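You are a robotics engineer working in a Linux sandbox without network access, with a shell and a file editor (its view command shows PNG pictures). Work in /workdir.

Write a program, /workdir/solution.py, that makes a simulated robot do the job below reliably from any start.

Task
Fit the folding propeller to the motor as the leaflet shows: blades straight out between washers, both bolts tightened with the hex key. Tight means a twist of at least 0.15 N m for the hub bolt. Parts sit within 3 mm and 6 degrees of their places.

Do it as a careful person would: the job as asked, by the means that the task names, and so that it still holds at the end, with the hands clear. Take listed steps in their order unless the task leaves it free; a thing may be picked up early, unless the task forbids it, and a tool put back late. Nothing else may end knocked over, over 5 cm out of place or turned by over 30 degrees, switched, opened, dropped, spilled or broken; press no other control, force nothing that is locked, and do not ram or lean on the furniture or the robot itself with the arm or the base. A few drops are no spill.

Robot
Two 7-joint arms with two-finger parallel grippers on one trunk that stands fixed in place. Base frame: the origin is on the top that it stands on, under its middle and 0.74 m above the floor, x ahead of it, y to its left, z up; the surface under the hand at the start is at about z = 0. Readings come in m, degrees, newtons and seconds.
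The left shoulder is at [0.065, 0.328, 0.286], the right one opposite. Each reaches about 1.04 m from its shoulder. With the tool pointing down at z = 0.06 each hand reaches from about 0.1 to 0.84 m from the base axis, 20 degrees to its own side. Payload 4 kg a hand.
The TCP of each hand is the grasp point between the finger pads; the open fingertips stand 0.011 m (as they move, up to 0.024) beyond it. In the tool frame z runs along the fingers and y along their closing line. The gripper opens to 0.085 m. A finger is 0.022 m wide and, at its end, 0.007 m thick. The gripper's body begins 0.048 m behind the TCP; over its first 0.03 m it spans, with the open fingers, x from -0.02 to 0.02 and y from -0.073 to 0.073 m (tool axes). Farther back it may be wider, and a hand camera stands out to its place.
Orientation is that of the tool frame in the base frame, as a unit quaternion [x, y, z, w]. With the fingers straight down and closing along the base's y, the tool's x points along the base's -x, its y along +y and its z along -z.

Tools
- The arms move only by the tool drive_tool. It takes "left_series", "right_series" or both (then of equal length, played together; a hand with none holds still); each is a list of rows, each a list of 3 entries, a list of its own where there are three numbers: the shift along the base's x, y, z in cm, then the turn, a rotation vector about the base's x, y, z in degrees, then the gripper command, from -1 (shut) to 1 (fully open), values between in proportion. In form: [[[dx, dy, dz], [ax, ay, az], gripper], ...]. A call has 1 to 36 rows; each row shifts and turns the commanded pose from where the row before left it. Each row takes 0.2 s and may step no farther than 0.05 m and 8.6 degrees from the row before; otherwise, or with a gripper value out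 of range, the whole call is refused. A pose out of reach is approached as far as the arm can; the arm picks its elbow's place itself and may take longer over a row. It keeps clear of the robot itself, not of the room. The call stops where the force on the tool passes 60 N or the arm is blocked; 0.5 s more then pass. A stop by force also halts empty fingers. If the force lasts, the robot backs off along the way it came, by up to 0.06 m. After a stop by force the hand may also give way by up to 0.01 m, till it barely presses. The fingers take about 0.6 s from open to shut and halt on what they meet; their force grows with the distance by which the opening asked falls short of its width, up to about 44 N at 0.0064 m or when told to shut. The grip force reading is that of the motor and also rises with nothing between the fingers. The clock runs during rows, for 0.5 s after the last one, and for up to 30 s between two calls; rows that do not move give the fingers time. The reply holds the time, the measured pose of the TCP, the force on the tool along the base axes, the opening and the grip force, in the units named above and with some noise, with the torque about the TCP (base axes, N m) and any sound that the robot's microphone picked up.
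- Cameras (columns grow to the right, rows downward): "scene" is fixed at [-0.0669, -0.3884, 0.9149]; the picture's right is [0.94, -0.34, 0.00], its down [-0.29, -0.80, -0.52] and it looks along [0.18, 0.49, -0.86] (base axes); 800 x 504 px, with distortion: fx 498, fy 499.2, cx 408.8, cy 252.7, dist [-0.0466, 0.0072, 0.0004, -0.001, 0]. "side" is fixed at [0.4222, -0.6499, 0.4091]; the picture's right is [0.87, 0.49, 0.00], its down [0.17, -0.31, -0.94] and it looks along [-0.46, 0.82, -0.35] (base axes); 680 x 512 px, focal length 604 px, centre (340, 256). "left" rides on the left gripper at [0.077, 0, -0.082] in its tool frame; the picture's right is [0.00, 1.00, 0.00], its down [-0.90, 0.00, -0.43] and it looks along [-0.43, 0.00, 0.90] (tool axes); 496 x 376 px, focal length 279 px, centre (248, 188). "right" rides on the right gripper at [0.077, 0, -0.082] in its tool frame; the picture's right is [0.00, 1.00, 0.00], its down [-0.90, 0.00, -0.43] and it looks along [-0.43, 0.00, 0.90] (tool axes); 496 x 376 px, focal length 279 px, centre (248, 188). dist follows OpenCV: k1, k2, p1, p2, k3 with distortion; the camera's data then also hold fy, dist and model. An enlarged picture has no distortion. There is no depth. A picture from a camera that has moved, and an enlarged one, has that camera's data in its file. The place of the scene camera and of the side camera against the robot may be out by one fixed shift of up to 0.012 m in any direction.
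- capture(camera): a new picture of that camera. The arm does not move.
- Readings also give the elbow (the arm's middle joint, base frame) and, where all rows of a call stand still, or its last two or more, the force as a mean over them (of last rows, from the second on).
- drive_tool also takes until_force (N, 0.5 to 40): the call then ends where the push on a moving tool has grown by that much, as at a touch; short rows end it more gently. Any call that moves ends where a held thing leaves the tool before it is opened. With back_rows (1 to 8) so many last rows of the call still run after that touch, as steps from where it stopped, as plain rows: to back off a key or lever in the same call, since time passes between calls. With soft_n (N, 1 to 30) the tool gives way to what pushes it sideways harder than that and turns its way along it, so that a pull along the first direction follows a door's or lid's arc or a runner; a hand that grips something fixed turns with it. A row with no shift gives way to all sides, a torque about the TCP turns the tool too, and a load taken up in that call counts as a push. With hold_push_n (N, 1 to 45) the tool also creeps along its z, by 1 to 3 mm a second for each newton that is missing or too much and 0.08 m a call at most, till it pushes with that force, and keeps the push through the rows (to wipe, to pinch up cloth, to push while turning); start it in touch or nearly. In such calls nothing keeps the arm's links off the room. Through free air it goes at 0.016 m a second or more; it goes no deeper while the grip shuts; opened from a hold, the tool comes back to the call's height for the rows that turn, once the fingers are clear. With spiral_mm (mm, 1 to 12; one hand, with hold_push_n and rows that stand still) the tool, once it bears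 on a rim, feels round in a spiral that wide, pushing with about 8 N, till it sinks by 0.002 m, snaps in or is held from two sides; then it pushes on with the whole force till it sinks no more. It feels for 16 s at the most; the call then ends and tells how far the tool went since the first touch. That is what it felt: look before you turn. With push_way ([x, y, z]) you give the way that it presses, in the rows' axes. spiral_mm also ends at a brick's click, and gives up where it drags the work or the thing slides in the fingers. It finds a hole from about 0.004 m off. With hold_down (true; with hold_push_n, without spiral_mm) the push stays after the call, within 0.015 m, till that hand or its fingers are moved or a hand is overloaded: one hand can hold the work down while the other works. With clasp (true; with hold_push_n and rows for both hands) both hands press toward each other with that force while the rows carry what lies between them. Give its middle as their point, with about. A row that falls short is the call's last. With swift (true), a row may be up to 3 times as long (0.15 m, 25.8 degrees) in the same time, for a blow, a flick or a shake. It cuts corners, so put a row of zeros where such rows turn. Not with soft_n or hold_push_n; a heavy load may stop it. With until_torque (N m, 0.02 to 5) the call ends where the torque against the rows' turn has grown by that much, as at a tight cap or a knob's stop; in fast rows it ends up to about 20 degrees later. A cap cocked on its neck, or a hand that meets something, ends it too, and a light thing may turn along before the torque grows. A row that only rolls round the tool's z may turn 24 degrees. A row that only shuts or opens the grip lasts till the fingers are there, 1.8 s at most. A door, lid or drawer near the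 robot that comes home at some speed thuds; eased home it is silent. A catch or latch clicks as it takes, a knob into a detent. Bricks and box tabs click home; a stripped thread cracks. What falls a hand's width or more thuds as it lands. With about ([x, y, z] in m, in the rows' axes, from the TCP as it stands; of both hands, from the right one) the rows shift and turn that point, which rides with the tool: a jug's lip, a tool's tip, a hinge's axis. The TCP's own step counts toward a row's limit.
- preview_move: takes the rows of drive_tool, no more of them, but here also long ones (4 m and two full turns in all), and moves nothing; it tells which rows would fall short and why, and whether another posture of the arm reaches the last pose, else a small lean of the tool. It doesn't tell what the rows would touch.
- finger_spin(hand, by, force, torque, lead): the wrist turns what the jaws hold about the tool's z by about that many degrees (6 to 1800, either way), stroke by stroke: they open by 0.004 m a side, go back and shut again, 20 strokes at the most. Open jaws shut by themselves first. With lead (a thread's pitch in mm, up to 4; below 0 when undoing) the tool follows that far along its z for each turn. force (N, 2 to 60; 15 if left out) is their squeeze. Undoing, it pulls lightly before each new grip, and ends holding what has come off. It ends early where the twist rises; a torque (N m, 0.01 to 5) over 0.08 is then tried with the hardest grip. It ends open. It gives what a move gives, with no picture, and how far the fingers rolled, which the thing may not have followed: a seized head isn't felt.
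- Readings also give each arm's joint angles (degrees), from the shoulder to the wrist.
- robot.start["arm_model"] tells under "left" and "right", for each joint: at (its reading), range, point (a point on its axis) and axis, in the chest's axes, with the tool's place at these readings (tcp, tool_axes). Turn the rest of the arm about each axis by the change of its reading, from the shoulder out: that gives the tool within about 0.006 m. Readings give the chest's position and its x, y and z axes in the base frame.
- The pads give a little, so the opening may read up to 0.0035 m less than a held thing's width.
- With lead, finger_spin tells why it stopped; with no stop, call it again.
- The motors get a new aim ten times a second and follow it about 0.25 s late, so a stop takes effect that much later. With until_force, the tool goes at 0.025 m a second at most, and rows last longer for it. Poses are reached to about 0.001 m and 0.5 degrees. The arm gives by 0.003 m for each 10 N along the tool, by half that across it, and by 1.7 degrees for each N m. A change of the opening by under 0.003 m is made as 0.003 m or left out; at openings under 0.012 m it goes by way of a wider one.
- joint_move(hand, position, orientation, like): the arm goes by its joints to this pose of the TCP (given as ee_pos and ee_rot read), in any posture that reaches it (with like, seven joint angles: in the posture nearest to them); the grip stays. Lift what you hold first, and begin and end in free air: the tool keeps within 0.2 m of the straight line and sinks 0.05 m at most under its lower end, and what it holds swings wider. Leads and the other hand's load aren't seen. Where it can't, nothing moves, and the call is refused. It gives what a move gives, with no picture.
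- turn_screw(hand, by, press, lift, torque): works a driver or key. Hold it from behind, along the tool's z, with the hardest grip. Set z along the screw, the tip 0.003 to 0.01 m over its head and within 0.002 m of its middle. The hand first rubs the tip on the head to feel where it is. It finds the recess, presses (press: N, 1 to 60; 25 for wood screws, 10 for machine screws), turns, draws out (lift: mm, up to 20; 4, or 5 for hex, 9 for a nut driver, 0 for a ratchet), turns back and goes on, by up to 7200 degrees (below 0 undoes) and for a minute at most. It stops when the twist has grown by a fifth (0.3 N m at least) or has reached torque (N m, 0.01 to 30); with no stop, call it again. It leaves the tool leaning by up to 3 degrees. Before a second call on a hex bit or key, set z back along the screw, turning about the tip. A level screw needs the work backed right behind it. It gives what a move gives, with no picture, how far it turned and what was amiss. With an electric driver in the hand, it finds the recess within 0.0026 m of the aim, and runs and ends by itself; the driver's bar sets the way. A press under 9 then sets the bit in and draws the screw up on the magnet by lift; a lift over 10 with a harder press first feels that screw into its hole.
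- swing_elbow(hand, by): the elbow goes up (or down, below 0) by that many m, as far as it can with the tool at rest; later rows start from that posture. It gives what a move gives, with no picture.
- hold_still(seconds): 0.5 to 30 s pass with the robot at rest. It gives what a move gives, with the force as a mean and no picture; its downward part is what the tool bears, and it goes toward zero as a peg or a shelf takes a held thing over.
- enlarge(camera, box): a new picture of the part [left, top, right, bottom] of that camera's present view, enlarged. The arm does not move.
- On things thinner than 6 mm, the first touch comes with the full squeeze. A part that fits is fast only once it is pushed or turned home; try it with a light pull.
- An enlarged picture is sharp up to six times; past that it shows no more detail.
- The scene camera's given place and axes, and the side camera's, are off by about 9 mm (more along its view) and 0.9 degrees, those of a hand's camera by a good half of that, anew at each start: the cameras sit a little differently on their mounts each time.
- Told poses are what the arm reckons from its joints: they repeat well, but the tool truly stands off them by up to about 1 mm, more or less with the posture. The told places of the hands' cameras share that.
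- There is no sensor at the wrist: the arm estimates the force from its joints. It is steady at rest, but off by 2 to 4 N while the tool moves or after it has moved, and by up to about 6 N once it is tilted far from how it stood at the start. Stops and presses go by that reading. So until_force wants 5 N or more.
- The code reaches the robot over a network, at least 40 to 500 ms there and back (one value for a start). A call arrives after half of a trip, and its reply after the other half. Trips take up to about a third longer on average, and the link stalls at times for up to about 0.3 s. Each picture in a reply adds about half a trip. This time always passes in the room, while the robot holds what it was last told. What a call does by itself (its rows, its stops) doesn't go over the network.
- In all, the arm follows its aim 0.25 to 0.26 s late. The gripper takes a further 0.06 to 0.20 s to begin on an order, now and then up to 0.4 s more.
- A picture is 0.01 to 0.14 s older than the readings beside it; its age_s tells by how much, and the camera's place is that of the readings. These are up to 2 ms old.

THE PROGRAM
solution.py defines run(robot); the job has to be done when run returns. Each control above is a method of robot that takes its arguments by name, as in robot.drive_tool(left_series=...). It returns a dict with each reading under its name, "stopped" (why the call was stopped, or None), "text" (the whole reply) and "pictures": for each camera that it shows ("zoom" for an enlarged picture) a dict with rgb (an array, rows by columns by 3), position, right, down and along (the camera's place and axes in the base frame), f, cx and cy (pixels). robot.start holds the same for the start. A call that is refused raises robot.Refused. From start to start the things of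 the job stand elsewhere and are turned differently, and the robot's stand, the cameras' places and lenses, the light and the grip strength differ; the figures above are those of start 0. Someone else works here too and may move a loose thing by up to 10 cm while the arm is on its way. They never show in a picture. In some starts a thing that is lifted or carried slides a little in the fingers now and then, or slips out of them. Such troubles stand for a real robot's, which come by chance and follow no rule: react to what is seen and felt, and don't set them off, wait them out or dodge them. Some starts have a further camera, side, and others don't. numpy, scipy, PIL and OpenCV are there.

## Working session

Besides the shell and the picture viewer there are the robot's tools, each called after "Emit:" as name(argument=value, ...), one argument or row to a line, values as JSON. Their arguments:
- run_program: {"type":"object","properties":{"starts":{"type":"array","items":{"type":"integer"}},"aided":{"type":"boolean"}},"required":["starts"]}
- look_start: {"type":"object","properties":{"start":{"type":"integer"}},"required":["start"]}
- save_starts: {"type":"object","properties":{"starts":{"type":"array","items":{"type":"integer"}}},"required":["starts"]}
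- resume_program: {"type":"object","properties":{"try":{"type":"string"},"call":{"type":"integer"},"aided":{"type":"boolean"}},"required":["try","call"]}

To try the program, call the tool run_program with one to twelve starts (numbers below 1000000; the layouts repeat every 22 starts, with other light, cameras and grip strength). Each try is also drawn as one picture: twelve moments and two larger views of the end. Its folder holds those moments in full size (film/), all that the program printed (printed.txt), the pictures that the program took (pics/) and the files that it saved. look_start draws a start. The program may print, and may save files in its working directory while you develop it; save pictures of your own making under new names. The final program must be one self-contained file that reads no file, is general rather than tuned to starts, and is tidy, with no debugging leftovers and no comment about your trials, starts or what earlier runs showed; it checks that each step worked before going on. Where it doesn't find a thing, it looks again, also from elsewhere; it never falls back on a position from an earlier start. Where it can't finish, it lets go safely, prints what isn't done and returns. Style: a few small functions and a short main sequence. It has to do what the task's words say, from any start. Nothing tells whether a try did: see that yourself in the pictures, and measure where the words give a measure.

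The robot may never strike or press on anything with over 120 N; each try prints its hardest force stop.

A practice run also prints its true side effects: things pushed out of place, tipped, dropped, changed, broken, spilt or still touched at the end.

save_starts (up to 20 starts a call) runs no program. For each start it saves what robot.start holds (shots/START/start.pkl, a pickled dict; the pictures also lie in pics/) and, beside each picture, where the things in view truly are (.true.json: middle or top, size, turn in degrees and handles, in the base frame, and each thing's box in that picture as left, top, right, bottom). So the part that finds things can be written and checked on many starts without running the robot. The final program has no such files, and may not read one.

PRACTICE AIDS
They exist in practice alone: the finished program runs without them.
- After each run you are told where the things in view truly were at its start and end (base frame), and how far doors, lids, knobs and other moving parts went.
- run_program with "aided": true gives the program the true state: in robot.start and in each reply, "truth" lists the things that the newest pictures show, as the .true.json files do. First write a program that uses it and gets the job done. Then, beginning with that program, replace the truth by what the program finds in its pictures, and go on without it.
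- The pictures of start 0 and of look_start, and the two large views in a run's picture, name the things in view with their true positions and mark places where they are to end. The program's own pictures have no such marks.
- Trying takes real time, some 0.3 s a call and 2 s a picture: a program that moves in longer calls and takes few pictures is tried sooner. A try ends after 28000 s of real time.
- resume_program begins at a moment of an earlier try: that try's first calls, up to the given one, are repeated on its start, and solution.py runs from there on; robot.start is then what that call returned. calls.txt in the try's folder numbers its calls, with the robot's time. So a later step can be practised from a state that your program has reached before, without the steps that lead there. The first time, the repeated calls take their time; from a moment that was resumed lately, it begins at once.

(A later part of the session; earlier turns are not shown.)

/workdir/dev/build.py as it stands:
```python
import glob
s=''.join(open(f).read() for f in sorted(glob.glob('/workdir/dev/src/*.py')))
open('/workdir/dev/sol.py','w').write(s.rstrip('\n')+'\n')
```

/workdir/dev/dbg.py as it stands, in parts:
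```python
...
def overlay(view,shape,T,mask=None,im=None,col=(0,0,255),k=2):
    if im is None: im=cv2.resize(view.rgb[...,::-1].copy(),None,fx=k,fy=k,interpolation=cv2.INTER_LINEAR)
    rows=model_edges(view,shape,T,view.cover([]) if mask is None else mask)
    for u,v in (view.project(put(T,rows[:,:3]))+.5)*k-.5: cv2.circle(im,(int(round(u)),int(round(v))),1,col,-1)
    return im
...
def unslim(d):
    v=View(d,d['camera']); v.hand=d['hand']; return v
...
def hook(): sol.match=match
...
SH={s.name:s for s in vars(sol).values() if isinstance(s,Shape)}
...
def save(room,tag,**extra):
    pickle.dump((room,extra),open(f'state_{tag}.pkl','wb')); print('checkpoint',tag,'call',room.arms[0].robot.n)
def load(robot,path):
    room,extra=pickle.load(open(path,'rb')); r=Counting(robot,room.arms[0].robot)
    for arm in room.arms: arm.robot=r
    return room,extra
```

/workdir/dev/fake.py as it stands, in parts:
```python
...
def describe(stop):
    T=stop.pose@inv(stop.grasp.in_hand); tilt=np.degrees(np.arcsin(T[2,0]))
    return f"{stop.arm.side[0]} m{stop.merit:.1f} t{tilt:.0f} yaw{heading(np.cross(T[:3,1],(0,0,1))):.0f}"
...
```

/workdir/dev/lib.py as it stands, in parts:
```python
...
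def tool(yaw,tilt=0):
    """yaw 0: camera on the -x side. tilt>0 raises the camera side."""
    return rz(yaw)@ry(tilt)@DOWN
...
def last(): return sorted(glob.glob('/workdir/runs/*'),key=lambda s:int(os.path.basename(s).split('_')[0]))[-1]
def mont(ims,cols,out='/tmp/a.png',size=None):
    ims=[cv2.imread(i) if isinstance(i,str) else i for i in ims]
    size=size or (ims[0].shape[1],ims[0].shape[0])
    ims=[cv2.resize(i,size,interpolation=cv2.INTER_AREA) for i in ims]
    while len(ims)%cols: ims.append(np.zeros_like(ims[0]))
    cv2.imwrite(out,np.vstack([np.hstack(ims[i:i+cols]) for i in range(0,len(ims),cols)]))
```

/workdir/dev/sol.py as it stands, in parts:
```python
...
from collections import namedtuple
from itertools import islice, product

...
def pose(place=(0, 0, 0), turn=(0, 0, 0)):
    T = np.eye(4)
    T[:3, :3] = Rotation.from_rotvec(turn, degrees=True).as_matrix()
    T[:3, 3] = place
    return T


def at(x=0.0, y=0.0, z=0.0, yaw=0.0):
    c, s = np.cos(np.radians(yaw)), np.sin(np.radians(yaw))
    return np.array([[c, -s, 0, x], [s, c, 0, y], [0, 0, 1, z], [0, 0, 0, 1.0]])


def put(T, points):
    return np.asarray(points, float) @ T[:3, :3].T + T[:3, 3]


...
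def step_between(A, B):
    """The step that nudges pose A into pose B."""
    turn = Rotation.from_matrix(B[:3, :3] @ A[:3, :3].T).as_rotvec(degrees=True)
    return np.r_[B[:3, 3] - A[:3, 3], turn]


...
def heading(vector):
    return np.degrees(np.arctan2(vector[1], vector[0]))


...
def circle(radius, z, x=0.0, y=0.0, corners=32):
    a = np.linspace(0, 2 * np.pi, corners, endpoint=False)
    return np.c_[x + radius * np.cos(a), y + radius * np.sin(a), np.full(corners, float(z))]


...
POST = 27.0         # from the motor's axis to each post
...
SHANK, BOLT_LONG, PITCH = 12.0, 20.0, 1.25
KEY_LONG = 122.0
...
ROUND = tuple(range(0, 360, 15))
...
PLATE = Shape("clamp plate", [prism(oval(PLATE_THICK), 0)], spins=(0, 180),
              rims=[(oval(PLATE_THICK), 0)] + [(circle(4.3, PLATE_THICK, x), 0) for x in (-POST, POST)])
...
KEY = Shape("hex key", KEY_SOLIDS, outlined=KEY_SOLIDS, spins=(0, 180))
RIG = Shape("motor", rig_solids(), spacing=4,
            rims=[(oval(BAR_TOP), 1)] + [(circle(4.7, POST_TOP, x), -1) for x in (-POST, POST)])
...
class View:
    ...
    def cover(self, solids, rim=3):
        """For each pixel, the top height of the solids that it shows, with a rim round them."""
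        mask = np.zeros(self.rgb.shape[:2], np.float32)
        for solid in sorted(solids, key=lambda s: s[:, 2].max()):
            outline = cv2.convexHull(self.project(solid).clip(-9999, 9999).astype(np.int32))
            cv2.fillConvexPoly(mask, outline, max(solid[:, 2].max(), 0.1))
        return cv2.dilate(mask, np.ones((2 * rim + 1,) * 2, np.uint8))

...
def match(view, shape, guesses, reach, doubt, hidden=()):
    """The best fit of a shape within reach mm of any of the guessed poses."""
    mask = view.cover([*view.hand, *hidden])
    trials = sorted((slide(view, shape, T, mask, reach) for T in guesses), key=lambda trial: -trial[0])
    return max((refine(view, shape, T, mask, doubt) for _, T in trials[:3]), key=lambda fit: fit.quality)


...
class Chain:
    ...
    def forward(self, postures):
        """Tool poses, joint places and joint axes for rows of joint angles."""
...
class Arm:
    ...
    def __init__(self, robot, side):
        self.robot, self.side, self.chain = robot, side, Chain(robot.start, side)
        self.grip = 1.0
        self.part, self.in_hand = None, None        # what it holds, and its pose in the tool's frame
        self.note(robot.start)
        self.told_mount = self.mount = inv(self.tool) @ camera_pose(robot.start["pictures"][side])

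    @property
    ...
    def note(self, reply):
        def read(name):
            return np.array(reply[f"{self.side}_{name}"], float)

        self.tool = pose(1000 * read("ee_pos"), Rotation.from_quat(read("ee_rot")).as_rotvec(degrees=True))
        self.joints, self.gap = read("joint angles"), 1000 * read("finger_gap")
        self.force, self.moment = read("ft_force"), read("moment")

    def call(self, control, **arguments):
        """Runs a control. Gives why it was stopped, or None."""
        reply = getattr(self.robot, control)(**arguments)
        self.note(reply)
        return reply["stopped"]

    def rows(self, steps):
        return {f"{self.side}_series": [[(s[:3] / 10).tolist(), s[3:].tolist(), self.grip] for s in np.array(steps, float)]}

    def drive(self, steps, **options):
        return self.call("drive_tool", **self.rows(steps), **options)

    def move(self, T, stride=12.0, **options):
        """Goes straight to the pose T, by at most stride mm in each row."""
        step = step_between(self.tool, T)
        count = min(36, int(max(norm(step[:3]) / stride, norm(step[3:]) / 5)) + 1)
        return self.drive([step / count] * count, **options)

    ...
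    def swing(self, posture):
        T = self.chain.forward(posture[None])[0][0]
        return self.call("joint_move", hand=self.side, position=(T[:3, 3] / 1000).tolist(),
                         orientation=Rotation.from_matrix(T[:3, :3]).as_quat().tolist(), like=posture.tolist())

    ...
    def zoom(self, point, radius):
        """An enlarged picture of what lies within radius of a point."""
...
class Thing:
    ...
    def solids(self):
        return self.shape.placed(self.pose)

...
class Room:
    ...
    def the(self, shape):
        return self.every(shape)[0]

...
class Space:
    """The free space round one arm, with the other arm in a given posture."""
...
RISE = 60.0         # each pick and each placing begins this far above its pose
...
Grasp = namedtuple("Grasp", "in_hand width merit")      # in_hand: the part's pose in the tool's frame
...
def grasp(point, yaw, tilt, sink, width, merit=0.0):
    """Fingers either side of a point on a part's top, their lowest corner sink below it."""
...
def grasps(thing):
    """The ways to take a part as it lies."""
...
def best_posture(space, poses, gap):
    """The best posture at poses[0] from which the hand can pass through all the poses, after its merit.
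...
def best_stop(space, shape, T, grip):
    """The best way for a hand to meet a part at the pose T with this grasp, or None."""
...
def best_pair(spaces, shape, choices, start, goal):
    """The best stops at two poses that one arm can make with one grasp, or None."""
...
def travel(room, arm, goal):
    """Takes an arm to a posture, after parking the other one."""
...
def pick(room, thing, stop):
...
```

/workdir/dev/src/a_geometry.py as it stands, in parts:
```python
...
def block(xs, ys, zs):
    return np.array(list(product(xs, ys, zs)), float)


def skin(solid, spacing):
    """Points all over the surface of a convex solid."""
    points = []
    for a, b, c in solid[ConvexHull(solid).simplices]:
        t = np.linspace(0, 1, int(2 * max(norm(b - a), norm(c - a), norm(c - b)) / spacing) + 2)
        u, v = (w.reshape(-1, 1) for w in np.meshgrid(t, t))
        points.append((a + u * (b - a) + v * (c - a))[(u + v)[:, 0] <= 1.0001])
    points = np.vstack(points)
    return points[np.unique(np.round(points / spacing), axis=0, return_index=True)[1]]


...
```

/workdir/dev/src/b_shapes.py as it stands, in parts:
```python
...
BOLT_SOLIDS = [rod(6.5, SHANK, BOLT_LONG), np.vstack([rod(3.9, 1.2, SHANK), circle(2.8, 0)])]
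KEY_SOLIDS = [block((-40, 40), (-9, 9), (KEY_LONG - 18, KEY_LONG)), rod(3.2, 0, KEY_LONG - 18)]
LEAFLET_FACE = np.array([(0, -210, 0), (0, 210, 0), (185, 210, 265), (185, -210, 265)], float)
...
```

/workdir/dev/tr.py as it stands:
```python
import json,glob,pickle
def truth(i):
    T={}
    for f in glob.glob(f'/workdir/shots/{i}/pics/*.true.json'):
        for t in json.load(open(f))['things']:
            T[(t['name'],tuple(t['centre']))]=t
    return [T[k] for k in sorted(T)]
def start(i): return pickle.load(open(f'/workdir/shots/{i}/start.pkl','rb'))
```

Emit:
resume_program(
  try="runs/015_start9",
  call=187,
  aided=true,
)

```text
start 9: the program ran to its end; ended at 496 s after 51 calls; force stops 0; side effects: none; picture: runs/016_start9/film.png
truly, at the start (base frame, m): propeller blade middle [0.175, -0.471, 0.007], turned -169.0 degrees; nylon washer middle [0.295, 0.125, 0.016], turned 90.0 degrees; nylon washer middle [0.248, 0.125, 0.016], turned 90.0 degrees; propeller blade middle [0.183, -0.648, 0.007], turned 168.0 degrees; nylon washer middle [0.295, 0.175, 0.016], turned 90.0 degrees; nylon washer middle [0.248, 0.175, 0.016], turned 90.0 degrees; clamp plate middle [0.324, -0.004, 0.004], turned -25.0 degrees; hub bolt middle [0.205, 0.125, 0.015], turned 90.0 degrees; hub bolt middle [0.205, 0.175, 0.015], turned 90.0 degrees; t-handle hex key middle [0.145, 0.15, 0.066], turned 90.0 degrees
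truly, at the end (base frame, m): propeller blade middle [0.201, -0.063, 0.065], turned 87.0 degrees; nylon washer middle [0.195, -0.173, 0.066], turned -174.0 degrees; nylon washer middle [0.195, -0.173, 0.053], turned 157.0 degrees; propeller blade middle [0.197, -0.336, 0.061], turned -89.0 degrees; nylon washer middle [0.195, -0.227, 0.066], turned -125.0 degrees; nylon washer middle [0.195, -0.227, 0.053], turned 161.0 degrees; clamp plate middle [0.195, -0.2, 0.071], turned 90.0 degrees; hub bolt middle [0.195, -0.173, 0.078], turned -75.0 degrees; hub bolt middle [0.195, -0.227, 0.078], turned -106.0 degrees; leaflet middle [-0.112, -0.288, 0.133], turned 92.0 degrees; t-handle hex key middle [0.145, 0.15, 0.066], turned 90.0 degrees
(0, 0, 0) [-0.51  0.18 -0.78  0.04 -0.    0.01]
(0, 0, 0) [-0.51  0.18 -0.78  0.04 -0.    0.01]
(0, 0, 0) [-0.51  0.18 -0.78  0.04 -0.    0.01]
(1, 0, 0) [-0.81 -0.72 -0.68  0.04 -0.    0.01]
(1, 0, 0) [-0.21 -0.42 -0.78  0.04 -0.    0.01]
(1, 0, 0) [-0.61  0.58 -1.28  0.04 -0.    0.01]
(0, 0, 0) [-0.41  0.08 -0.88  0.04 -0.    0.01]
(0, 0.3, 0) [-0.41 -0.22 -0.68  0.04 -0.    0.01]
(0, 0.3, 0) [-0.41 -0.52 -0.78  0.04 -0.    0.01]
(0, 0.3, 0) [-0.61  0.28 -0.88  0.04 -0.    0.01]
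(0, 0, 5) [-0.21 -0.42 -0.58 -0.04  0.07 -0.01]
(0, 0, 0) [-0.31 -0.22 -0.78  0.12  0.08 -0.01]
(-10, 0, 0) [-0.11  0.38 -1.18  0.12  0.08 -0.01]
(0, 0, 0) [-0.01  0.08 -1.08  0.12  0.08 -0.01]
hold [-0.11  0.18 -1.08  0.12  0.08 -0.01]
hold [-0.11  0.18 -1.08  0.12  0.08 -0.01]
l m-0.9 t25 yaw-60 l m-0.3 t25 yaw135 [ 195.75 -172.35   69.  ]
picked bolt gap 11.2 err [-0.26 -0.15 -0.68  0.35  0.2   0.38]
held 1.0 [ 1.03 -0.59  1.02 -0.33 -1.45  0.  ]
plate 0.6551724137931034 [ 0.55 -0.39  0.01 -0.    0.    0.37]
True tip z 68.8324130732862 [-1.   0.2 -0.2] resid [ 0.65  0.38  0.16 -0.13 -0.11 -0.04]
checkpoint bolt_in1 call 217
seen 0.9833333333333333 [ 0.22 -0.15  1.17  0.02 -0.47  0.04] [([0.195, -0.173, 0.078], -75.0, 0), ([0.205, 0.175, 0.015], 90.0, 0)]
checkpoint bolt1 call 220
l m-1.1 t25 yaw-45 l m-0.3 t25 yaw105 [ 196.56 -226.74   69.01]
picked bolt gap 11.6 err [-0.67 -0.18 -0.36  0.49  0.04 -0.03]
held 0.9545454545454546 [ 0.69  0.3   0.76  2.44 -0.02  0.  ]
plate 0.9041095890410958 [-0.18 -0.08 -0.    0.    0.    0.17]
True tip z 69.33767391720043 [-0.6  1.1  0.5] resid [ 0.81  0.48 -0.34 -0.04 -0.07 -0.09]
checkpoint bolt_in0 call 235
seen 0.9916666666666667 [-0.11 -0.22  1.38 -0.24 -0.46  0.09] [([0.195, -0.173, 0.078], -75.0, 0), ([0.195, -0.227, 0.078], -106.0, 0)]
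checkpoint bolt0 call 238
```

```bash
cd /workdir; python3 - <<'EOF'
p='dev/src/d_arms.py'
s=open(p).read()
s=s.replace('''        self.note(robot.start)
''','''        self.note(robot.start)
        self.aim = self.tool                        # the commanded pose
''')
s=s.replace('''        self.note(reply)
        return reply["stopped"]
''','''        self.note(reply)
        miss = step_between(self.tool, self.aim)
        if reply["stopped"] or norm(miss[:3]) > 2.5 or norm(miss[3:]) > 1.5:
            self.aim = self.tool
        return reply["stopped"]
''')
s=s.replace('''    def drive(self, steps, **options):
''','''    def drive(self, steps, **options):
        self.aim = reduce(nudged, np.array(steps, float), self.aim)
''')
s=s.replace("step = step_between(self.tool, T)","step = step_between(self.aim, T)")
s=s.replace("        T = self.chain.forward(posture[None])[0][0]\n","        T = self.aim = self.chain.forward(posture[None])[0][0]\n")
open(p,'w').write(s)
p='dev/src/a_geometry.py'
s=open(p).read()
s=s.replace("from itertools","from functools import reduce\nfrom itertools")
open(p,'w').write(s)
p='dev/dbg.py'
s=open(p).read()
s=s.replace("arm.robot=r\n","arm.robot=r; arm.aim=getattr(arm,'aim',arm.tool)\n")
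open(p,'w').write(s)
EOF
python3 dev/build.py
cat > solution.py <<'EOF'
import sys,os; os.environ['OMP_NUM_THREADS']='1'; sys.path.insert(0,'/workdir/dev')
from fake import *
import dbg; dbg.hook()
import sol,pickle
def true(robot,name): return [(t['centre'],t['yaw'],t['tilt']) for t in robot.last.get('truth',[]) if name in t['name']]
def run(robot):
    room,ex=dbg.load(robot,'/workdir/runs/016_start9/state_bolt0.pkl'); done=ex['done']
    rig=room.the(RIG); arm=room.arms[0]; robot=arm.robot; plate=room.the(PLATE); key=room.the(KEY)
    for b,x in zip(done[-2:],(POST,-POST)): b.pose=plate.pose@at(x,0,1)
    spaces={a:Space(room,a,without=key) for a in room.arms}
    goal=plate.pose@at(POST,0,21+5)
    a,b=best_pair(spaces,KEY,[(arm,grasp((0,0,KEY_LONG),0,0,20,18))],key.pose,goal); print(describe(a),describe(b))
    pick(room,key,a); travel(room,arm,b.posture)
    arm.move(b.pose@inv(arm.in_hand))
    key.pose=arm.tool@arm.in_hand
    view=arm.zoom(put(plate.pose,(POST/2,0,8)),40)
    pl=sol.match(view,PLATE,[plate.pose],4,(3,3,.05,.01,.01,.3),key.solids()+done[-1].solids()+done[-2].solids()); print('plate',pl.quality,step_between(plate.pose,pl.pose))
    sol.match(view,KEY,[key.pose],1,(.01,)*6)
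    arm.move(pl.pose@inv(plate.pose)@b.pose@inv(arm.in_hand)); plate.pose=pl.pose
    dbg.save(room,'key',done=done)
    for _ in range(2):
        arm.call('turn_screw',hand='left',by=1800,press=10,lift=5,torque=0.25); print(robot.last['text'][:900]); print('tip',(arm.tool@arm.in_hand)[:3,3])
        arm.zoom(put(plate.pose,(POST/2,0,8)),40); print(true(robot,'bolt'),true(robot,'key'))
        if robot.last and (arm.tool@arm.in_hand)[2,3]<81: break
        break
EOF
```

```text
(no output)
```

Emit:
resume_program(
  try="runs/016_start9",
  call=238,
  aided=true,
)

```text
start 9: the program crashed; ended at 496 s after 0 calls; force stops 0; side effects: none; picture: runs/017_start9/film.png
truly, at the start (base frame, m): propeller blade middle [0.175, -0.471, 0.007], turned -169.0 degrees; nylon washer middle [0.295, 0.125, 0.016], turned 90.0 degrees; nylon washer middle [0.248, 0.125, 0.016], turned 90.0 degrees; propeller blade middle [0.183, -0.648, 0.007], turned 168.0 degrees; nylon washer middle [0.295, 0.175, 0.016], turned 90.0 degrees; nylon washer middle [0.248, 0.175, 0.016], turned 90.0 degrees; clamp plate middle [0.324, -0.004, 0.004], turned -25.0 degrees; hub bolt middle [0.205, 0.125, 0.015], turned 90.0 degrees; hub bolt middle [0.205, 0.175, 0.015], turned 90.0 degrees; t-handle hex key middle [0.145, 0.15, 0.066], turned 90.0 degrees
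truly, at the end (base frame, m): propeller blade middle [0.201, -0.063, 0.065], turned 87.0 degrees; propeller blade middle [0.197, -0.336, 0.061], turned -89.0 degrees; clamp plate middle [0.195, -0.2, 0.071], turned 90.0 degrees; hub bolt middle [0.195, -0.173, 0.078], turned -75.0 degrees; hub bolt middle [0.195, -0.227, 0.078], turned -106.0 degrees; leaflet middle [-0.112, -0.288, 0.133], turned 92.0 degrees; t-handle hex key middle [0.145, 0.15, 0.066], turned 90.0 degrees
Traceback (most recent call last):
  File "solution.py", line 12, in run
    a,b=best_pair(spaces,KEY,[(arm,grasp((0,0,KEY_LONG),0,0,20,18))],key.pose,goal); print(describe(a),describe(b))
    ^^^
TypeError: cannot unpack non-iterable NoneType object
```

```bash
cd /workdir; cat > solution.py <<'EOF'
import sys,os; os.environ['OMP_NUM_THREADS']='1'; sys.path.insert(0,'/workdir/dev')
from fake import *
import dbg; dbg.hook()
import sol,pickle
def true(robot,name): return [(t['centre'],t['yaw'],t['tilt']) for t in robot.last.get('truth',[]) if name in t['name']]
def rows_to(arm,K0,moves):
    """moves: (yaw, z, rows) absolute about K0"""
    poses=[arm.aim]; K=inv(K0)@arm.aim@arm.in_hand; y0,z0=heading(K[:,0]),K[2,3]
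    for y,z,n in moves:
        for s in np.arange(1,n+1)/n: poses.append(K0@at(z=z0+s*(z-z0),yaw=y0+s*(y-y0))@inv(arm.in_hand))
        y0,z0=y,z
    return [step_between(a,b) for a,b in zip(poses,poses[1:])]
def state(arm,K0,tag,pic=True):
    K=inv(K0)@arm.tool@arm.in_hand; txt=arm.robot.last['text']
    t=''
    if pic: arm.zoom(K0[:3,3],25); t=(true(arm.robot,'bolt'),true(arm.robot,'key'))
    print(tag,'tip',K[:3,3],'yaw %.1f'%heading(K[:,0]),'F',arm.force,'M',arm.moment,t)
def run(robot):
    room,ex=dbg.load(robot,'/workdir/runs/016_start9/state_bolt0.pkl'); done=ex['done']
    rig=room.the(RIG); arm=room.arms[0]; robot=arm.robot; plate=room.the(PLATE); key=room.the(KEY)
    for b,x in zip(done[-2:],(POST,-POST)): b.pose=plate.pose@at(x,0,1)
    spaces={a:Space(room,a,without=key) for a in room.arms}
    goal=plate.pose@at(POST,0,21+5)
    a,b=best_pair(spaces,KEY,[(arm,g) for g in grasps(key)],key.pose,goal); print(describe(a),describe(b))
    pick(room,key,a); travel(room,arm,b.posture)
    arm.move(b.pose@inv(arm.in_hand))
    key.pose=arm.tool@arm.in_hand
    view=arm.zoom(put(plate.pose,(POST/2,0,8)),60)
    pl=sol.match(view,PLATE,[plate.pose],4,(3,3,.05,.01,.01,.3),key.solids()+done[-1].solids()+done[-2].solids()); print('plate',pl.quality,step_between(plate.pose,pl.pose))
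    sol.match(view,KEY,[key.pose],1,(.01,)*6)
    K0=pl.pose@inv(plate.pose)@b.pose@at(z=-5); plate.pose=pl.pose
    arm.move(K0@at(z=3)@inv(arm.in_hand))
    dbg.save(room,'key',done=done,K0=K0)
    state(arm,K0,'above')
    arm.move(K0@at(z=-7)@inv(arm.in_hand),stride=1.5,until_force=5); state(arm,K0,'touch')
    z=(inv(K0)@arm.tool@arm.in_hand)[2,3]
    for y in (-15,-30,-45,-60):
        arm.drive(rows_to(arm,K0,[(y,z-1.5,3)])); state(arm,K0,'turn')
EOF
```

```text
(no output)
```

Emit:
resume_program(
  try="runs/016_start9",
  call=238,
  aided=true,
)

```text
start 9: the program crashed; ended at 508 s after 4 calls; force stops 0; side effects: none; picture: runs/018_start9/film.png
truly, at the start (base frame, m): propeller blade middle [0.175, -0.471, 0.007], turned -169.0 degrees; nylon washer middle [0.295, 0.125, 0.016], turned 90.0 degrees; nylon washer middle [0.248, 0.125, 0.016], turned 90.0 degrees; propeller blade middle [0.183, -0.648, 0.007], turned 168.0 degrees; nylon washer middle [0.295, 0.175, 0.016], turned 90.0 degrees; nylon washer middle [0.248, 0.175, 0.016], turned 90.0 degrees; clamp plate middle [0.324, -0.004, 0.004], turned -25.0 degrees; hub bolt middle [0.205, 0.125, 0.015], turned 90.0 degrees; hub bolt middle [0.205, 0.175, 0.015], turned 90.0 degrees; t-handle hex key middle [0.145, 0.15, 0.066], turned 90.0 degrees
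truly, at the end (base frame, m): propeller blade middle [0.201, -0.063, 0.065], turned 87.0 degrees; propeller blade middle [0.197, -0.336, 0.061], turned -89.0 degrees; clamp plate middle [0.195, -0.2, 0.071], turned 90.0 degrees; hub bolt middle [0.195, -0.173, 0.078], turned -75.0 degrees; hub bolt middle [0.195, -0.227, 0.078], turned -106.0 degrees; t-handle hex key middle [0.145, 0.15, 0.066], turned 90.0 degrees; tape measure middle [-0.17, 0.32, 0.033], turned 73.0 degrees
l m-0.5 t25 yaw-90 l m-0.0 t25 yaw91
Traceback (most recent call last):
  File "solution.py", line 25, in run
    pick(room,key,a); travel(room,arm,b.posture)
    ~~~~^^^^^^^^^^^^
  File "/workdir/dev/sol.py", line 893, in pick
    raise Trouble(f"the {thing.shape.name} is not where it was")
sol.Trouble: the hex key is not where it was
```

```bash
cd /workdir; python3 -c "
import sys; sys.path.insert(0,'dev')
from lib import *
f=sorted(glob.glob(last()+'/dbg/*.jpg'))+sorted(glob.glob('runs/016_start9/dbg/*.jpg'))[:5]
print(len(f))
mont(f,3,size=(660,500))
"
```

```text
6
```

View /tmp/a.png

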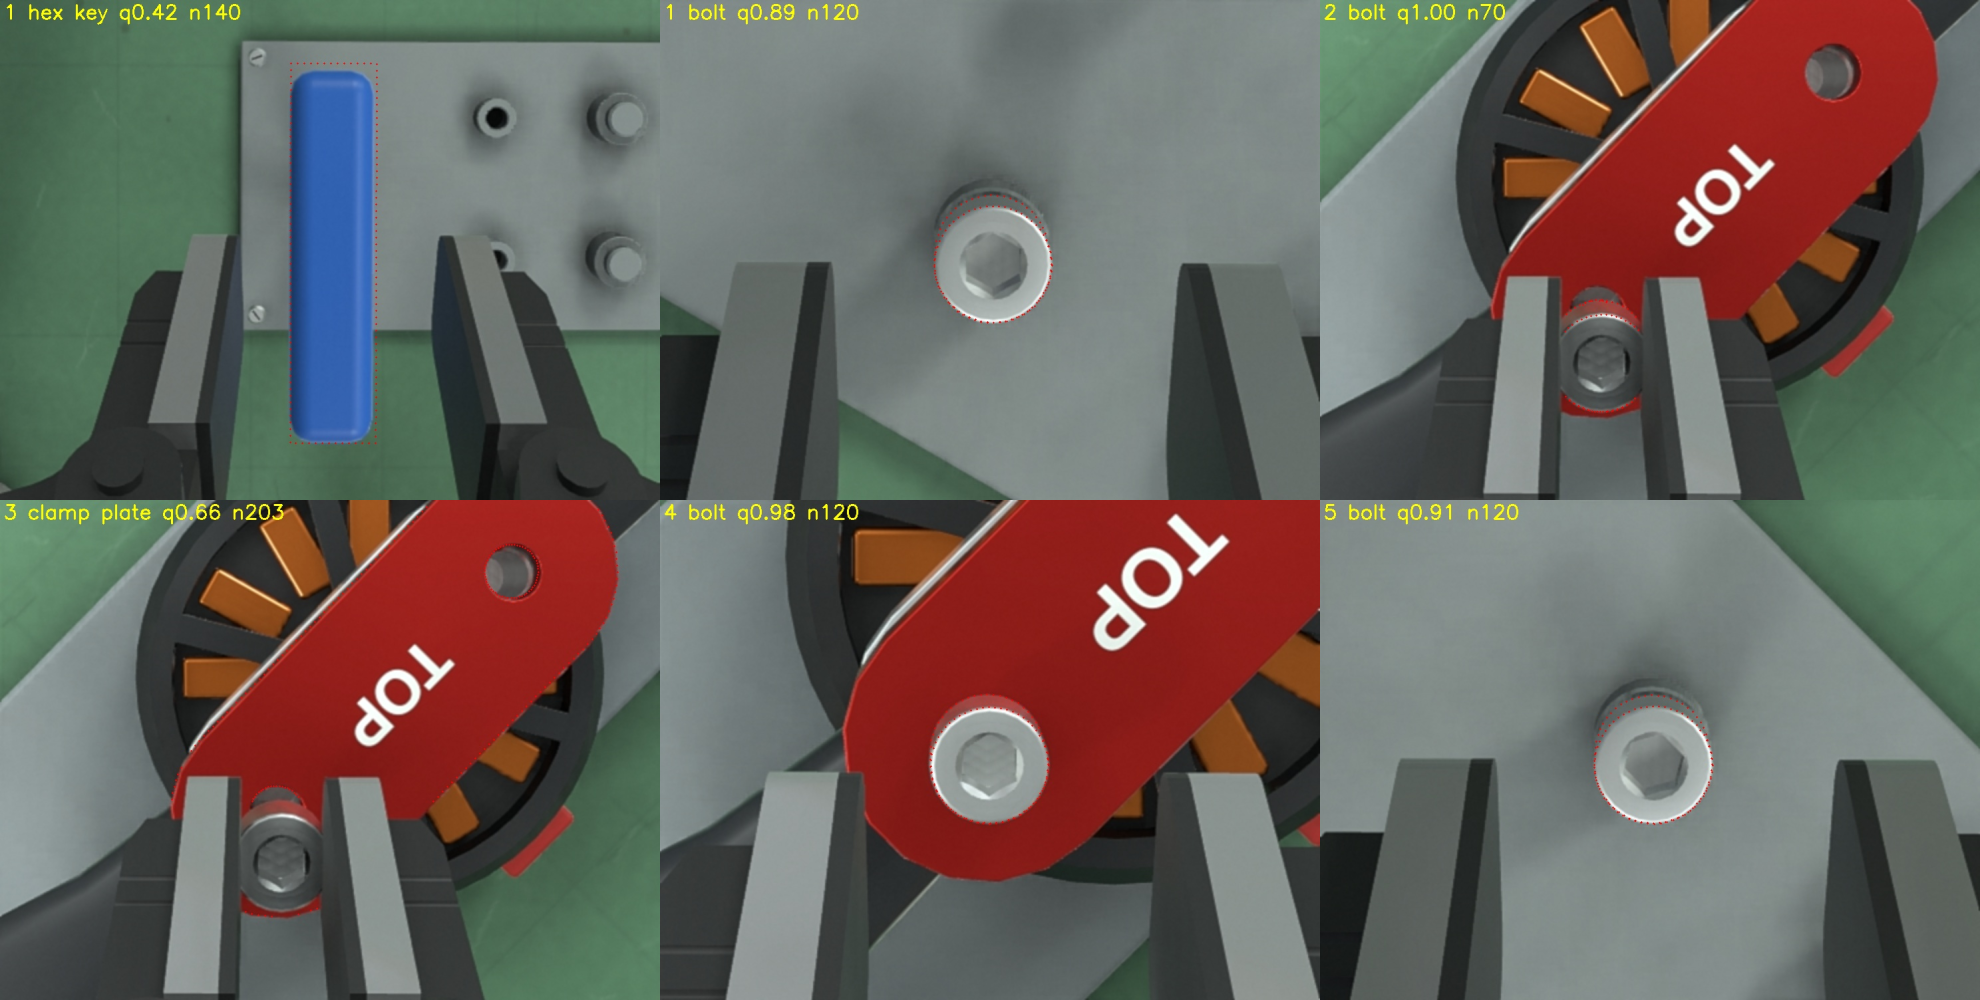

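```bash
cd /workdir; python3 - <<'EOF'
p='dev/src/a_geometry.py'
s=open(p).read()
s=s.replace('''def skin(''','''def rounded(solid, radius):
    """A solid grown by a radius on all sides."""
    ways = np.array([way for way in product((-1, 0, 1), repeat=3) if any(way)])
    return (solid[:, None] + radius * ways / norm(ways, axis=1)[:, None]).reshape(-1, 3)


def skin(''')
open(p,'w').write(s)
p='dev/src/b_shapes.py'
s=open(p).read()
s=s.replace("block((-40, 40), (-9, 9), (KEY_LONG - 18, KEY_LONG))","rounded(block((-35, 35), (-4, 4), (KEY_LONG - 13, KEY_LONG - 5)), 5)")
open(p,'w').write(s)
EOF
python3 dev/build.py; cat > dev/r1.py <<'EOF'
import sys; sys.path.insert(0,'/workdir/dev')
from dbg import *
import lib
ims=[]
for f in sys.argv[1:]:
    d=pickle.load(open(f,'rb')); v=unslim(d['view']); sh=SH.get(d['shape'])
    fit=sol.match(v,sh,d['guesses'],d['reach'],d['doubt'],d['hidden']); print(f,d['fit'][1],fit.quality,step_between(d['guesses'][0],fit.pose))
    ims.append(overlay(v,sh,fit.pose,v.cover([*v.hand,*d['hidden']])))
lib.mont(ims,min(3,len(ims)),size=(660,500) if len(ims)>2 else None)
EOF
python3 dev/r1.py runs/018_start9/dbg/001*.pkl
```

```text
runs/018_start9/dbg/001_hex_key.pkl 0.42142857142857143 0.6923076923076923 [ 0.5  -0.16  0.01 -0.    0.    0.28]
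```

Emit:
resume_program(
  try="runs/016_start9",
  call=238,
  aided=true,
)

```text
start 9: the program ran to its end; ended at 540 s after 24 calls; force stops 0; side effects: fp key is still touched; picture: runs/019_start9/film.png
truly, at the start (base frame, m): propeller blade middle [0.175, -0.471, 0.007], turned -169.0 degrees; nylon washer middle [0.295, 0.125, 0.016], turned 90.0 degrees; nylon washer middle [0.248, 0.125, 0.016], turned 90.0 degrees; propeller blade middle [0.183, -0.648, 0.007], turned 168.0 degrees; nylon washer middle [0.295, 0.175, 0.016], turned 90.0 degrees; nylon washer middle [0.248, 0.175, 0.016], turned 90.0 degrees; clamp plate middle [0.324, -0.004, 0.004], turned -25.0 degrees; hub bolt middle [0.205, 0.125, 0.015], turned 90.0 degrees; hub bolt middle [0.205, 0.175, 0.015], turned 90.0 degrees; t-handle hex key middle [0.145, 0.15, 0.066], turned 90.0 degrees
truly, at the end (base frame, m): propeller blade middle [0.201, -0.063, 0.065], turned 87.0 degrees; propeller blade middle [0.197, -0.336, 0.061], turned -89.0 degrees; clamp plate middle [0.195, -0.2, 0.071], turned 90.0 degrees; hub bolt middle [0.195, -0.173, 0.078], turned -111.0 degrees; hub bolt middle [0.195, -0.227, 0.078], turned -106.0 degrees; t-handle hex key middle [0.195, -0.173, 0.147], turned -149.0 degrees; leaflet middle [-0.112, -0.288, 0.133], turned 92.0 degrees
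l m-0.5 t25 yaw-90 l m-0.0 t25 yaw91
picked hex key gap 18.1 err [ 0.06  0.38 -0.36 -0.15  0.02  0.26]
plate 0.9066666666666666 [-0.83 -0.33 -0.   -0.   -0.    0.57]
checkpoint key call 251
above tip [-0.14  0.59  3.32] yaw 0.1 F [-0.3  0.5  0.3] M [ 0.05 -0.1   0.06] ([([0.195, -0.173, 0.078], -75.0, 0), ([0.195, -0.227, 0.078], -106.0, 0)], [([0.195, -0.174, 0.153], -89.0, 0)])
touch tip [ 0.32  0.31 -1.48] yaw 0.2 F [0.1 0.9 1.9] M [-0.06 -0.12  0.16] ([([0.195, -0.173, 0.078], -75.0, 0), ([0.195, -0.227, 0.078], -106.0, 0)], [([0.195, -0.173, 0.148], -89.0, 0)])
turn tip [ 0.46  0.1  -2.57] yaw -15.3 F [-0.2  0.1  0.1] M [ 0.06 -0.18  0.03] ([([0.195, -0.173, 0.078], -75.0, 0), ([0.195, -0.227, 0.078], -106.0, 0)], [([0.195, -0.173, 0.147], -104.0, 0)])
turn tip [ 0.53  0.12 -2.27] yaw -30.2 F [-0.4  1.3  0.5] M [ 0.18 -0.23  0.05] ([([0.195, -0.173, 0.078], -81.0, 0), ([0.195, -0.227, 0.078], -106.0, 0)], [([0.195, -0.173, 0.147], -119.0, 0)])
turn tip [ 0.54 -0.17 -2.16] yaw -45.1 F [ 1.1  3.5 -0.7] M [0.07 0.08 0.02] ([([0.195, -0.173, 0.078], -96.0, 0), ([0.195, -0.227, 0.078], -106.0, 0)], [([0.195, -0.173, 0.147], -134.0, 0)])
turn tip [ 0.71 -0.04 -2.25] yaw -60.0 F [ 0.8  2.1 -0.6] M [0.33 0.07 0.04] ([([0.195, -0.173, 0.078], -111.0, 0), ([0.195, -0.227, 0.078], -106.0, 0)], [([0.195, -0.173, 0.147], -149.0, 0)])
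```

```bash
cd /workdir; python3 - <<'EOF'
s=open('solution.py').read()
s=s[:s.index('def run')]+'''def run(robot):
    room,ex=dbg.load(robot,'/workdir/runs/019_start9/state_key.pkl'); K0=ex['K0']
    arm=room.arms[0]; robot=arm.robot
    arm.drive(rows_to(arm,K0,[(45,3,6)]))
    arm.move(K0@at(z=-9,yaw=45)@inv(arm.in_hand),stride=1.5,until_force=7); state(arm,K0,'touch')
    z=(inv(K0)@arm.tool@arm.in_hand)[2,3]
    for k in range(8):
        arm.drive(rows_to(arm,K0,[(45-68,z,9),(45-60,z,1),(-15,z+7,2),(45,z+7,8),(45,z+7,1),(45,z-.2,3)])); z-=.2; state(arm,K0,'stroke',k%2==0)
    dbg.save(room,'k2',K0=K0,z=z)
'''
open('solution.py','w').write(s)
EOF
```

```text
(no output)
```

Emit:
resume_program(
  try="runs/019_start9",
  call=251,
  aided=true,
)

```text
start 9: the program ran to its end; ended at 581 s after 15 calls; force stops 0; side effects: fp key is still touched; picture: runs/020_start9/film.png
truly, at the start (base frame, m): propeller blade middle [0.175, -0.471, 0.007], turned -169.0 degrees; nylon washer middle [0.295, 0.125, 0.016], turned 90.0 degrees; nylon washer middle [0.248, 0.125, 0.016], turned 90.0 degrees; propeller blade middle [0.183, -0.648, 0.007], turned 168.0 degrees; nylon washer middle [0.295, 0.175, 0.016], turned 90.0 degrees; nylon washer middle [0.248, 0.175, 0.016], turned 90.0 degrees; clamp plate middle [0.324, -0.004, 0.004], turned -25.0 degrees; hub bolt middle [0.205, 0.125, 0.015], turned 90.0 degrees; hub bolt middle [0.205, 0.175, 0.015], turned 90.0 degrees; t-handle hex key middle [0.145, 0.15, 0.066], turned 90.0 degrees
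truly, at the end (base frame, m): propeller blade middle [0.201, -0.063, 0.065], turned 87.0 degrees; propeller blade middle [0.197, -0.336, 0.061], turned -89.0 degrees; clamp plate middle [0.195, -0.2, 0.071], turned 90.0 degrees; hub bolt middle [0.195, -0.173, 0.077], turned -147.0 degrees; hub bolt middle [0.195, -0.227, 0.078], turned -106.0 degrees; t-handle hex key middle [0.194, -0.173, 0.148], turned -44.0 degrees; leaflet middle [-0.112, -0.288, 0.133], turned 92.0 degrees
touch tip [-0.01 -0.32 -4.76] yaw 45.0 F [-0.7 -0.1  0.5] M [-0.11 -0.07  0.08] ([([0.195, -0.173, 0.078], -75.0, 0), ([0.195, -0.227, 0.078], -106.0, 0)], [([0.195, -0.173, 0.145], -44.0, 0)])
stroke tip [ 0.18  0.1  -4.78] yaw 45.1 F [ 0.2  0.8 -0.4] M [-0.12  0.04  0.14] ([([0.195, -0.173, 0.078], -132.0, 0), ([0.195, -0.227, 0.078], -106.0, 0)], [([0.195, -0.173, 0.145], -44.0, 0)])
stroke tip [-0.08  0.17 -4.77] yaw 45.0 F [-0.9 -0.6  0.2] M [ 0.2  -0.14  0.12] 
stroke tip [-0.16 -0.05 -5.06] yaw 45.1 F [ 0.3 -0.6  0.5] M [ 0.21 -0.2   0.09] ([([0.195, -0.173, 0.078], 108.0, 0), ([0.195, -0.227, 0.078], -106.0, 0)], [([0.195, -0.173, 0.144], -44.0, 0)])
stroke tip [-0.19 -0.03 -5.27] yaw 45.0 F [-0.7 -0.6  0.7] M [ 0.06 -0.21  0.09] 
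stroke tip [-0.35  0.06 -5.26] yaw 45.0 F [ 0.2 -0.1  1.3] M [0.1  0.12 0.13] ([([0.195, -0.173, 0.077], -13.0, 0), ([0.195, -0.227, 0.078], -106.0, 0)], [([0.195, -0.173, 0.144], -44.0, 0)])
stroke tip [-0.23  0.13 -5.17] yaw 44.8 F [ 0.5 -1.4  1.7] M [ 0.02 -0.35  0.13] 
stroke tip [ 0.84 -0.26 -0.78] yaw 44.8 F [-1.   1.4  8.8] M [ 0.15 -0.04  0.25] ([([0.195, -0.173, 0.077], -133.0, 0), ([0.195, -0.227, 0.078], -106.0, 0)], [([0.195, -0.172, 0.148], -44.0, 1)])
stroke tip [-3.65 -1.54 -1.72] yaw 45.2 F [-0.6  2.3 15.3] M [-0.03 -0.25  0.1 ] 
checkpoint k2 call 266
```

```bash
cd /workdir; cat > dev/src/i_key.py <<'EOF'
# ---------------------------------------------------------------- key work

SOCKET = 4.8        # depth of the hexagon in a bolt's head
PLAY = 8.0          # how far the key turns from the middle of the hexagon before it drives
TWIST = 0.45        # N m; three times what is asked, since the arm reads a twist only roughly
PECKS = [(0, 0)] + [tuple(p[:2]) for r in (1, 2, 3) for p in circle(0.9 * r, 0, corners=6 * r)]

Sweep = namedtuple("Sweep", "angle merit pose posture")     # pose: the key's at the start of a stroke


def widest_sweep(space, head, grip):
    """The widest clockwise stroke that the hand can make with the key on a bolt's head, or None."""
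    tools = [head @ at(yaw=-yaw) @ inv(grip.in_hand) for yaw in ROUND]
    free = [best_posture(space, [T], grip.width) is not None for T in tools]
    for angle in (180, 120, 60):
        sweeps = []
        for first in range(len(ROUND)):
            run = np.arange(first, first + angle // 15 + 2) % len(ROUND)
            poses = [at(z=RISE / 2) @ tools[first]] + [tools[i] for i in (*run[::2], run[-1])]
            found = all(free[i] for i in run) and best_posture(space, poses, grip.width)
            if found and found[0] > -7:
                sweeps.append(Sweep(angle, found[0], head @ at(yaw=-ROUND[first]), found[1]))
        if sweeps:
            return max(sweeps, key=lambda sweep: sweep.merit)
    return None


def plan_key(room, heads):
    """A stop at which to take the key, and the sweep for each of the heads (None where there is none)."""
    key, plans = room.the(KEY), []
    for arm, grip in product(room.arms, grasps(key)):
        space = Space(room, arm, without=key)
        stop = best_stop(space, KEY, key.pose, grip)
        if stop:
            plans.append((stop, [widest_sweep(space, head, grip) for head in heads]))

    def merit(plan):
        return plan[0].merit + sum(sweep.merit - 900 / sweep.angle if sweep else -100 for sweep in plan[1])

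    return max(plans, key=merit)


def held_pose(arm):
    return arm.tool @ arm.in_hand


def turn_rows(arm, axis, *marks):
    """Steps that take the key through marks of yaw and height about an upright axis."""
    now = inv(axis) @ arm.aim @ arm.in_hand
    yaw, z, tools = marks[0][0] + (heading(now[:, 0]) - marks[0][0] + 180) % 360 - 180, now[2, 3], [arm.aim]
    for next_yaw, next_z in marks:
        count = int(max(abs(next_yaw - yaw) / 8, abs(next_z - z) / 4)) + 1
        tools += [axis @ at(0, 0, *mark) @ inv(arm.in_hand) for mark in np.linspace((z, yaw), (next_z, next_yaw), count + 1)[1:]]
        yaw, z = next_yaw, next_z
    return [step_between(a, b) for a, b in zip(tools, tools[1:])]


def feel_down(arm, depth):
    """Lowers what the hand holds till it touches, by depth at most. Gives the height of its foot."""
    arm.move(at(z=-depth) @ arm.aim, stride=1.5, until_force=7)
    return held_pose(arm)[2, 3]


EOF
python3 dev/build.py
cat > solution.py <<'EOF'
import sys,os; os.environ['OMP_NUM_THREADS']='1'; sys.path.insert(0,'/workdir/dev')
from fake import *
import dbg; dbg.hook()
import sol,pickle,time
def true(robot,name): return [(t['centre'],t['yaw'],t['tilt']) for t in robot.last.get('truth',[]) if name in t['name']]
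def run(robot):
    room,ex=dbg.load(robot,'/workdir/runs/019_start9/state_key.pkl'); K0=ex['K0']
    arm=room.arms[0]; robot=arm.robot; key=room.the(KEY); plate=room.the(PLATE)
    sw=widest_sweep(Space(room,arm,without=key),K0,Grasp(arm.in_hand,18,0)); print(sw.angle,sw.merit,heading((inv(K0)@sw.pose)[:,0]))
    arm.move(at(z=30)@arm.aim); travel(room,arm,sw.posture)
    axis=sw.pose.copy(); axis[2,3]=0; A=sw.angle
    mid=axis.copy(); mid[:2,3]=plate.pose[:2,3]
    arm.move(mid@at(z=100)@inv(arm.in_hand));arm.move(mid@at(z=80)@inv(arm.in_hand)); z0=feel_down(arm,9); print('plate top',z0)
    arm.move(mid@at(z=95)@inv(arm.in_hand))
    top=z0+13; peck=0
    for k in range(24):
        aim=axis@at(*PECKS[peck])
        arm.move(aim@at(z=top+2)@inv(arm.in_hand)); r0=(inv(aim)@held_pose(arm))[:2,3]
        z=feel_down(arm,8.5); r1=(inv(axis)@held_pose(arm))[:2,3]; m0=arm.moment[2]
        s='peck %d resid %s d %.1f at %s'%(peck,r0,top-z,r1)
        if top-z<0.6: peck+=1; print(s); continue
        inside=top-z>3
        st=arm.drive(turn_rows(arm,aim,(-A-PLAY,z+.3 if inside else z-2.2)),until_torque=TWIST); yaw=heading((inv(axis)@held_pose(arm))[:,0]); yaw-=360*(yaw>20)
        s+=' yaw %.0f M %.2f->%.2f %s'%(yaw,m0,arm.moment[2],'STOP' if st else '')
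        if st: print(s); break
        if not inside: z=feel_down(arm,4); s+=' then d %.1f'%(top-z); inside=top-z>3
        if inside: top=z+SOCKET-A/360*PITCH; axis=axis@at(*(r1/2)); peck=0
        else: peck+=1
        print(s,'top %.1f'%(top-z0))
        arm.drive(turn_rows(arm,axis,(-A,z+.3),(-A,top+3),(0,top+3)))
    dbg.save(room,'tight',axis=axis,z=z,yaw=yaw)
    for d in (0,-3,-3,-3,3,3,3,3,3,3,3):
        yaw+=d; arm.drive(turn_rows(arm,axis,(yaw,z+.3))); m=arm.moment[2]; arm.call('hold_still',seconds=.5)
        print('yaw %.1f got %.1f'%(yaw,heading((inv(axis)@held_pose(arm))[:,0])),m,arm.moment,'gap',arm.gap)
    print(robot.last['text'][:600])
    arm.zoom(K0[:3,3],25); print(true(robot,'bolt'),true(robot,'key'))
EOF
```

```text
(no output)
```

Emit:
resume_program(
  try="runs/019_start9",
  call=251,
  aided=true,
)

```text
start 9: the program ran to its end; ended at 755 s after 90 calls; force stops 0; side effects: fp key is still touched; picture: runs/021_start9/film.png
truly, at the start (base frame, m): propeller blade middle [0.175, -0.471, 0.007], turned -169.0 degrees; nylon washer middle [0.295, 0.125, 0.016], turned 90.0 degrees; nylon washer middle [0.248, 0.125, 0.016], turned 90.0 degrees; propeller blade middle [0.183, -0.648, 0.007], turned 168.0 degrees; nylon washer middle [0.295, 0.175, 0.016], turned 90.0 degrees; nylon washer middle [0.248, 0.175, 0.016], turned 90.0 degrees; clamp plate middle [0.324, -0.004, 0.004], turned -25.0 degrees; hub bolt middle [0.205, 0.125, 0.015], turned 90.0 degrees; hub bolt middle [0.205, 0.175, 0.015], turned 90.0 degrees; t-handle hex key middle [0.145, 0.15, 0.066], turned 90.0 degrees
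truly, at the end (base frame, m): propeller blade middle [0.202, -0.064, 0.065], turned 87.0 degrees; propeller blade middle [0.197, -0.336, 0.061], turned -89.0 degrees; clamp plate middle [0.195, -0.2, 0.071], turned 89.0 degrees; hub bolt middle [0.195, -0.173, 0.073], turned 53.0 degrees; hub bolt middle [0.195, -0.227, 0.078], turned -106.0 degrees; t-handle hex key middle [0.194, -0.173, 0.14], turned 31.0 degrees; leaflet middle [-0.112, -0.288, 0.133], turned 92.0 degrees
 yaw -128 M 0.09->0.13  then d 4.4 top 13.0
peck 0 resid [-0.64 -0.08] d 4.4 at [-0.51  0.14] yaw -128 M 0.07->0.09  top 13.0
peck 0 resid [ 0.84 -0.44] d 4.7 at [0.24 0.25] yaw -128 M 0.18->0.22  top 12.7
peck 0 resid [ 0.46 -0.44] d 4.8 at [-0.15  0.22] yaw -128 M 0.08->0.09  top 12.3
peck 0 resid [ 0.13 -0.81] d 4.8 at [-0.28  0.03] yaw -128 M 0.12->-0.01  top 11.9
peck 0 resid [ 0.09 -0.23] d 4.8 at [-0.13 -0.  ] yaw -128 M -0.02->0.04  top 11.5
peck 0 resid [-0.13 -0.24] d 4.9 at [0.07 0.22] yaw -128 M 0.12->0.14  top 11.0
peck 0 resid [ 0.29 -0.2 ] d 4.5 at [-0.07  0.15] yaw -128 M 0.01->0.19  top 10.9
peck 0 resid [-0.27 -0.8 ] d 5.0 at [ 0.03 -0.52] yaw -128 M 0.13->0.05  top 10.3
peck 0 resid [-0.45 -1.22] d 4.6 at [ 0.07 -0.71] yaw -128 M -0.05->0.10  top 10.1
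peck 0 resid [-0.07 -0.42] d 4.6 at [-0.08  0.13] yaw -128 M -0.05->0.04  top 9.9
peck 0 resid [ 0.16 -0.17] d 4.7 at [0.05 0.08] yaw -128 M 0.25->0.11  top 9.6
peck 0 resid [-0.52 -1.68] d 4.8 at [-0.04 -0.51] yaw -128 M 0.17->0.11  top 9.2
peck 0 resid [-0.22 -0.71] d 4.8 at [ 0.38 -0.08] yaw -127 M 0.12->0.44  top 8.8
peck 0 resid [-0.4  -0.71] d 4.9 at [ 0.35 -0.19] yaw -42 M 0.16->0.05 STOP
checkpoint tight call 318
yaw -41.9 got -41.7 0.01 [-0.03 -0.04  0.  ] gap 18.1
yaw -44.9 got -43.8 0.65 [ 0.14 -0.08  0.65] gap 18.4
yaw -47.9 got -46.9 0.83 [-0.03 -0.29  0.79] gap 18.4
yaw -50.9 got -50.0 0.88 [ 0.11 -0.21  0.79] gap 18.4
yaw -47.9 got -48.0 0.24 [0.25 0.14 0.22] gap 18.4
yaw -44.9 got -45.1 0.18 [0.05 0.09 0.18] gap 18.1
yaw -41.9 got -42.2 0.04 [-0.03 -0.03  0.03] gap 18.1
yaw -38.9 got -39.0 0.15 [-0.01  0.13  0.13] gap 18.1
yaw -35.9 got -35.8 0.05 [-0.1  -0.06  0.02] gap 18.1
yaw -32.9 got -33.2 0.13 [0.04 0.17 0.13] gap 18.1
yaw -29.9 got -30.0 0.12 [ 0.18 -0.07  0.09] gap 18.1
time: 754.3
left_ee_pos: [0.1923, -0.1742, 0.2081]
left_ee_rot: [0.941, 0.261, 0.21, -0.057]
left_ft_force: [-0.8, -1.0, -0.7]
left_mean force: [-0.78, -0.97, -0.66]
left_moment: [0.18, -0.07, 0.09]
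left_finger_gap: 0.0181
left_grasp_force: 24.5
left_joint angles: [89.2, 41.4, 2.5, 69.7, 20.6, 81.8, -123.3]
left_elbow: [0.069, 0.052, 0.6021]
right_ee_pos: [0.2371, -0.659, 0.5368]
right_ee_rot: [0.755, -0.451, 0.305, -0.366]
right_ft_force: [0.6, 0.1, -0.9]
right_mean force: [0.42, 0.22, -1.0]
right_moment: [0.32, 0.15, -0.07]
right_finger_gap: 0.038
right_grasp_force: 0.0
right_joint angles: [
[([0.195, -0.173, 0.073], 53.0, 0), ([0.195, -0.227, 0.078], -106.0, 0)] [([0.194, -0.173, 0.14], 31.0, 1)]
```

```bash
cd /workdir; cat > solution.py <<'EOF'
import sys,os; os.environ['OMP_NUM_THREADS']='1'; sys.path.insert(0,'/workdir/dev')
from fake import *
import dbg; dbg.hook()
import sol,pickle,time
def true(robot,name): return [(t['centre'],t['yaw'],t['tilt']) for t in robot.last.get('truth',[]) if name in t['name']]
def run(robot):
    room,ex=dbg.load(robot,'/workdir/runs/021_start9/state_tight.pkl'); axis,z,yaw=ex['axis'],ex['z'],ex['yaw']
    arm=room.arms[0]; robot=arm.robot
    for k in range(14):
        yaw-=6; arm.drive(turn_rows(arm,axis,(yaw,z+.3))); keys=[k for k in robot.last if not k.startswith(('left','right','chest'))]
        if k==0: print(keys)
        snd=[l for l in robot.last['text'].split('\n') if not l.startswith(('left','right','chest','time'))]
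        s='yaw %.1f got %.1f M %.2f gap %.1f %s'%(yaw,heading((inv(axis)@held_pose(arm))[:,0]),arm.moment[2],arm.gap,snd)
        if k%3==0: arm.zoom(axis[:3,3]+(0,0,80),25); s+=str(true(robot,'bolt')[0][1:])+str(true(robot,'key')[0][1:])
        print(s)
EOF
```

```text
(no output)
```

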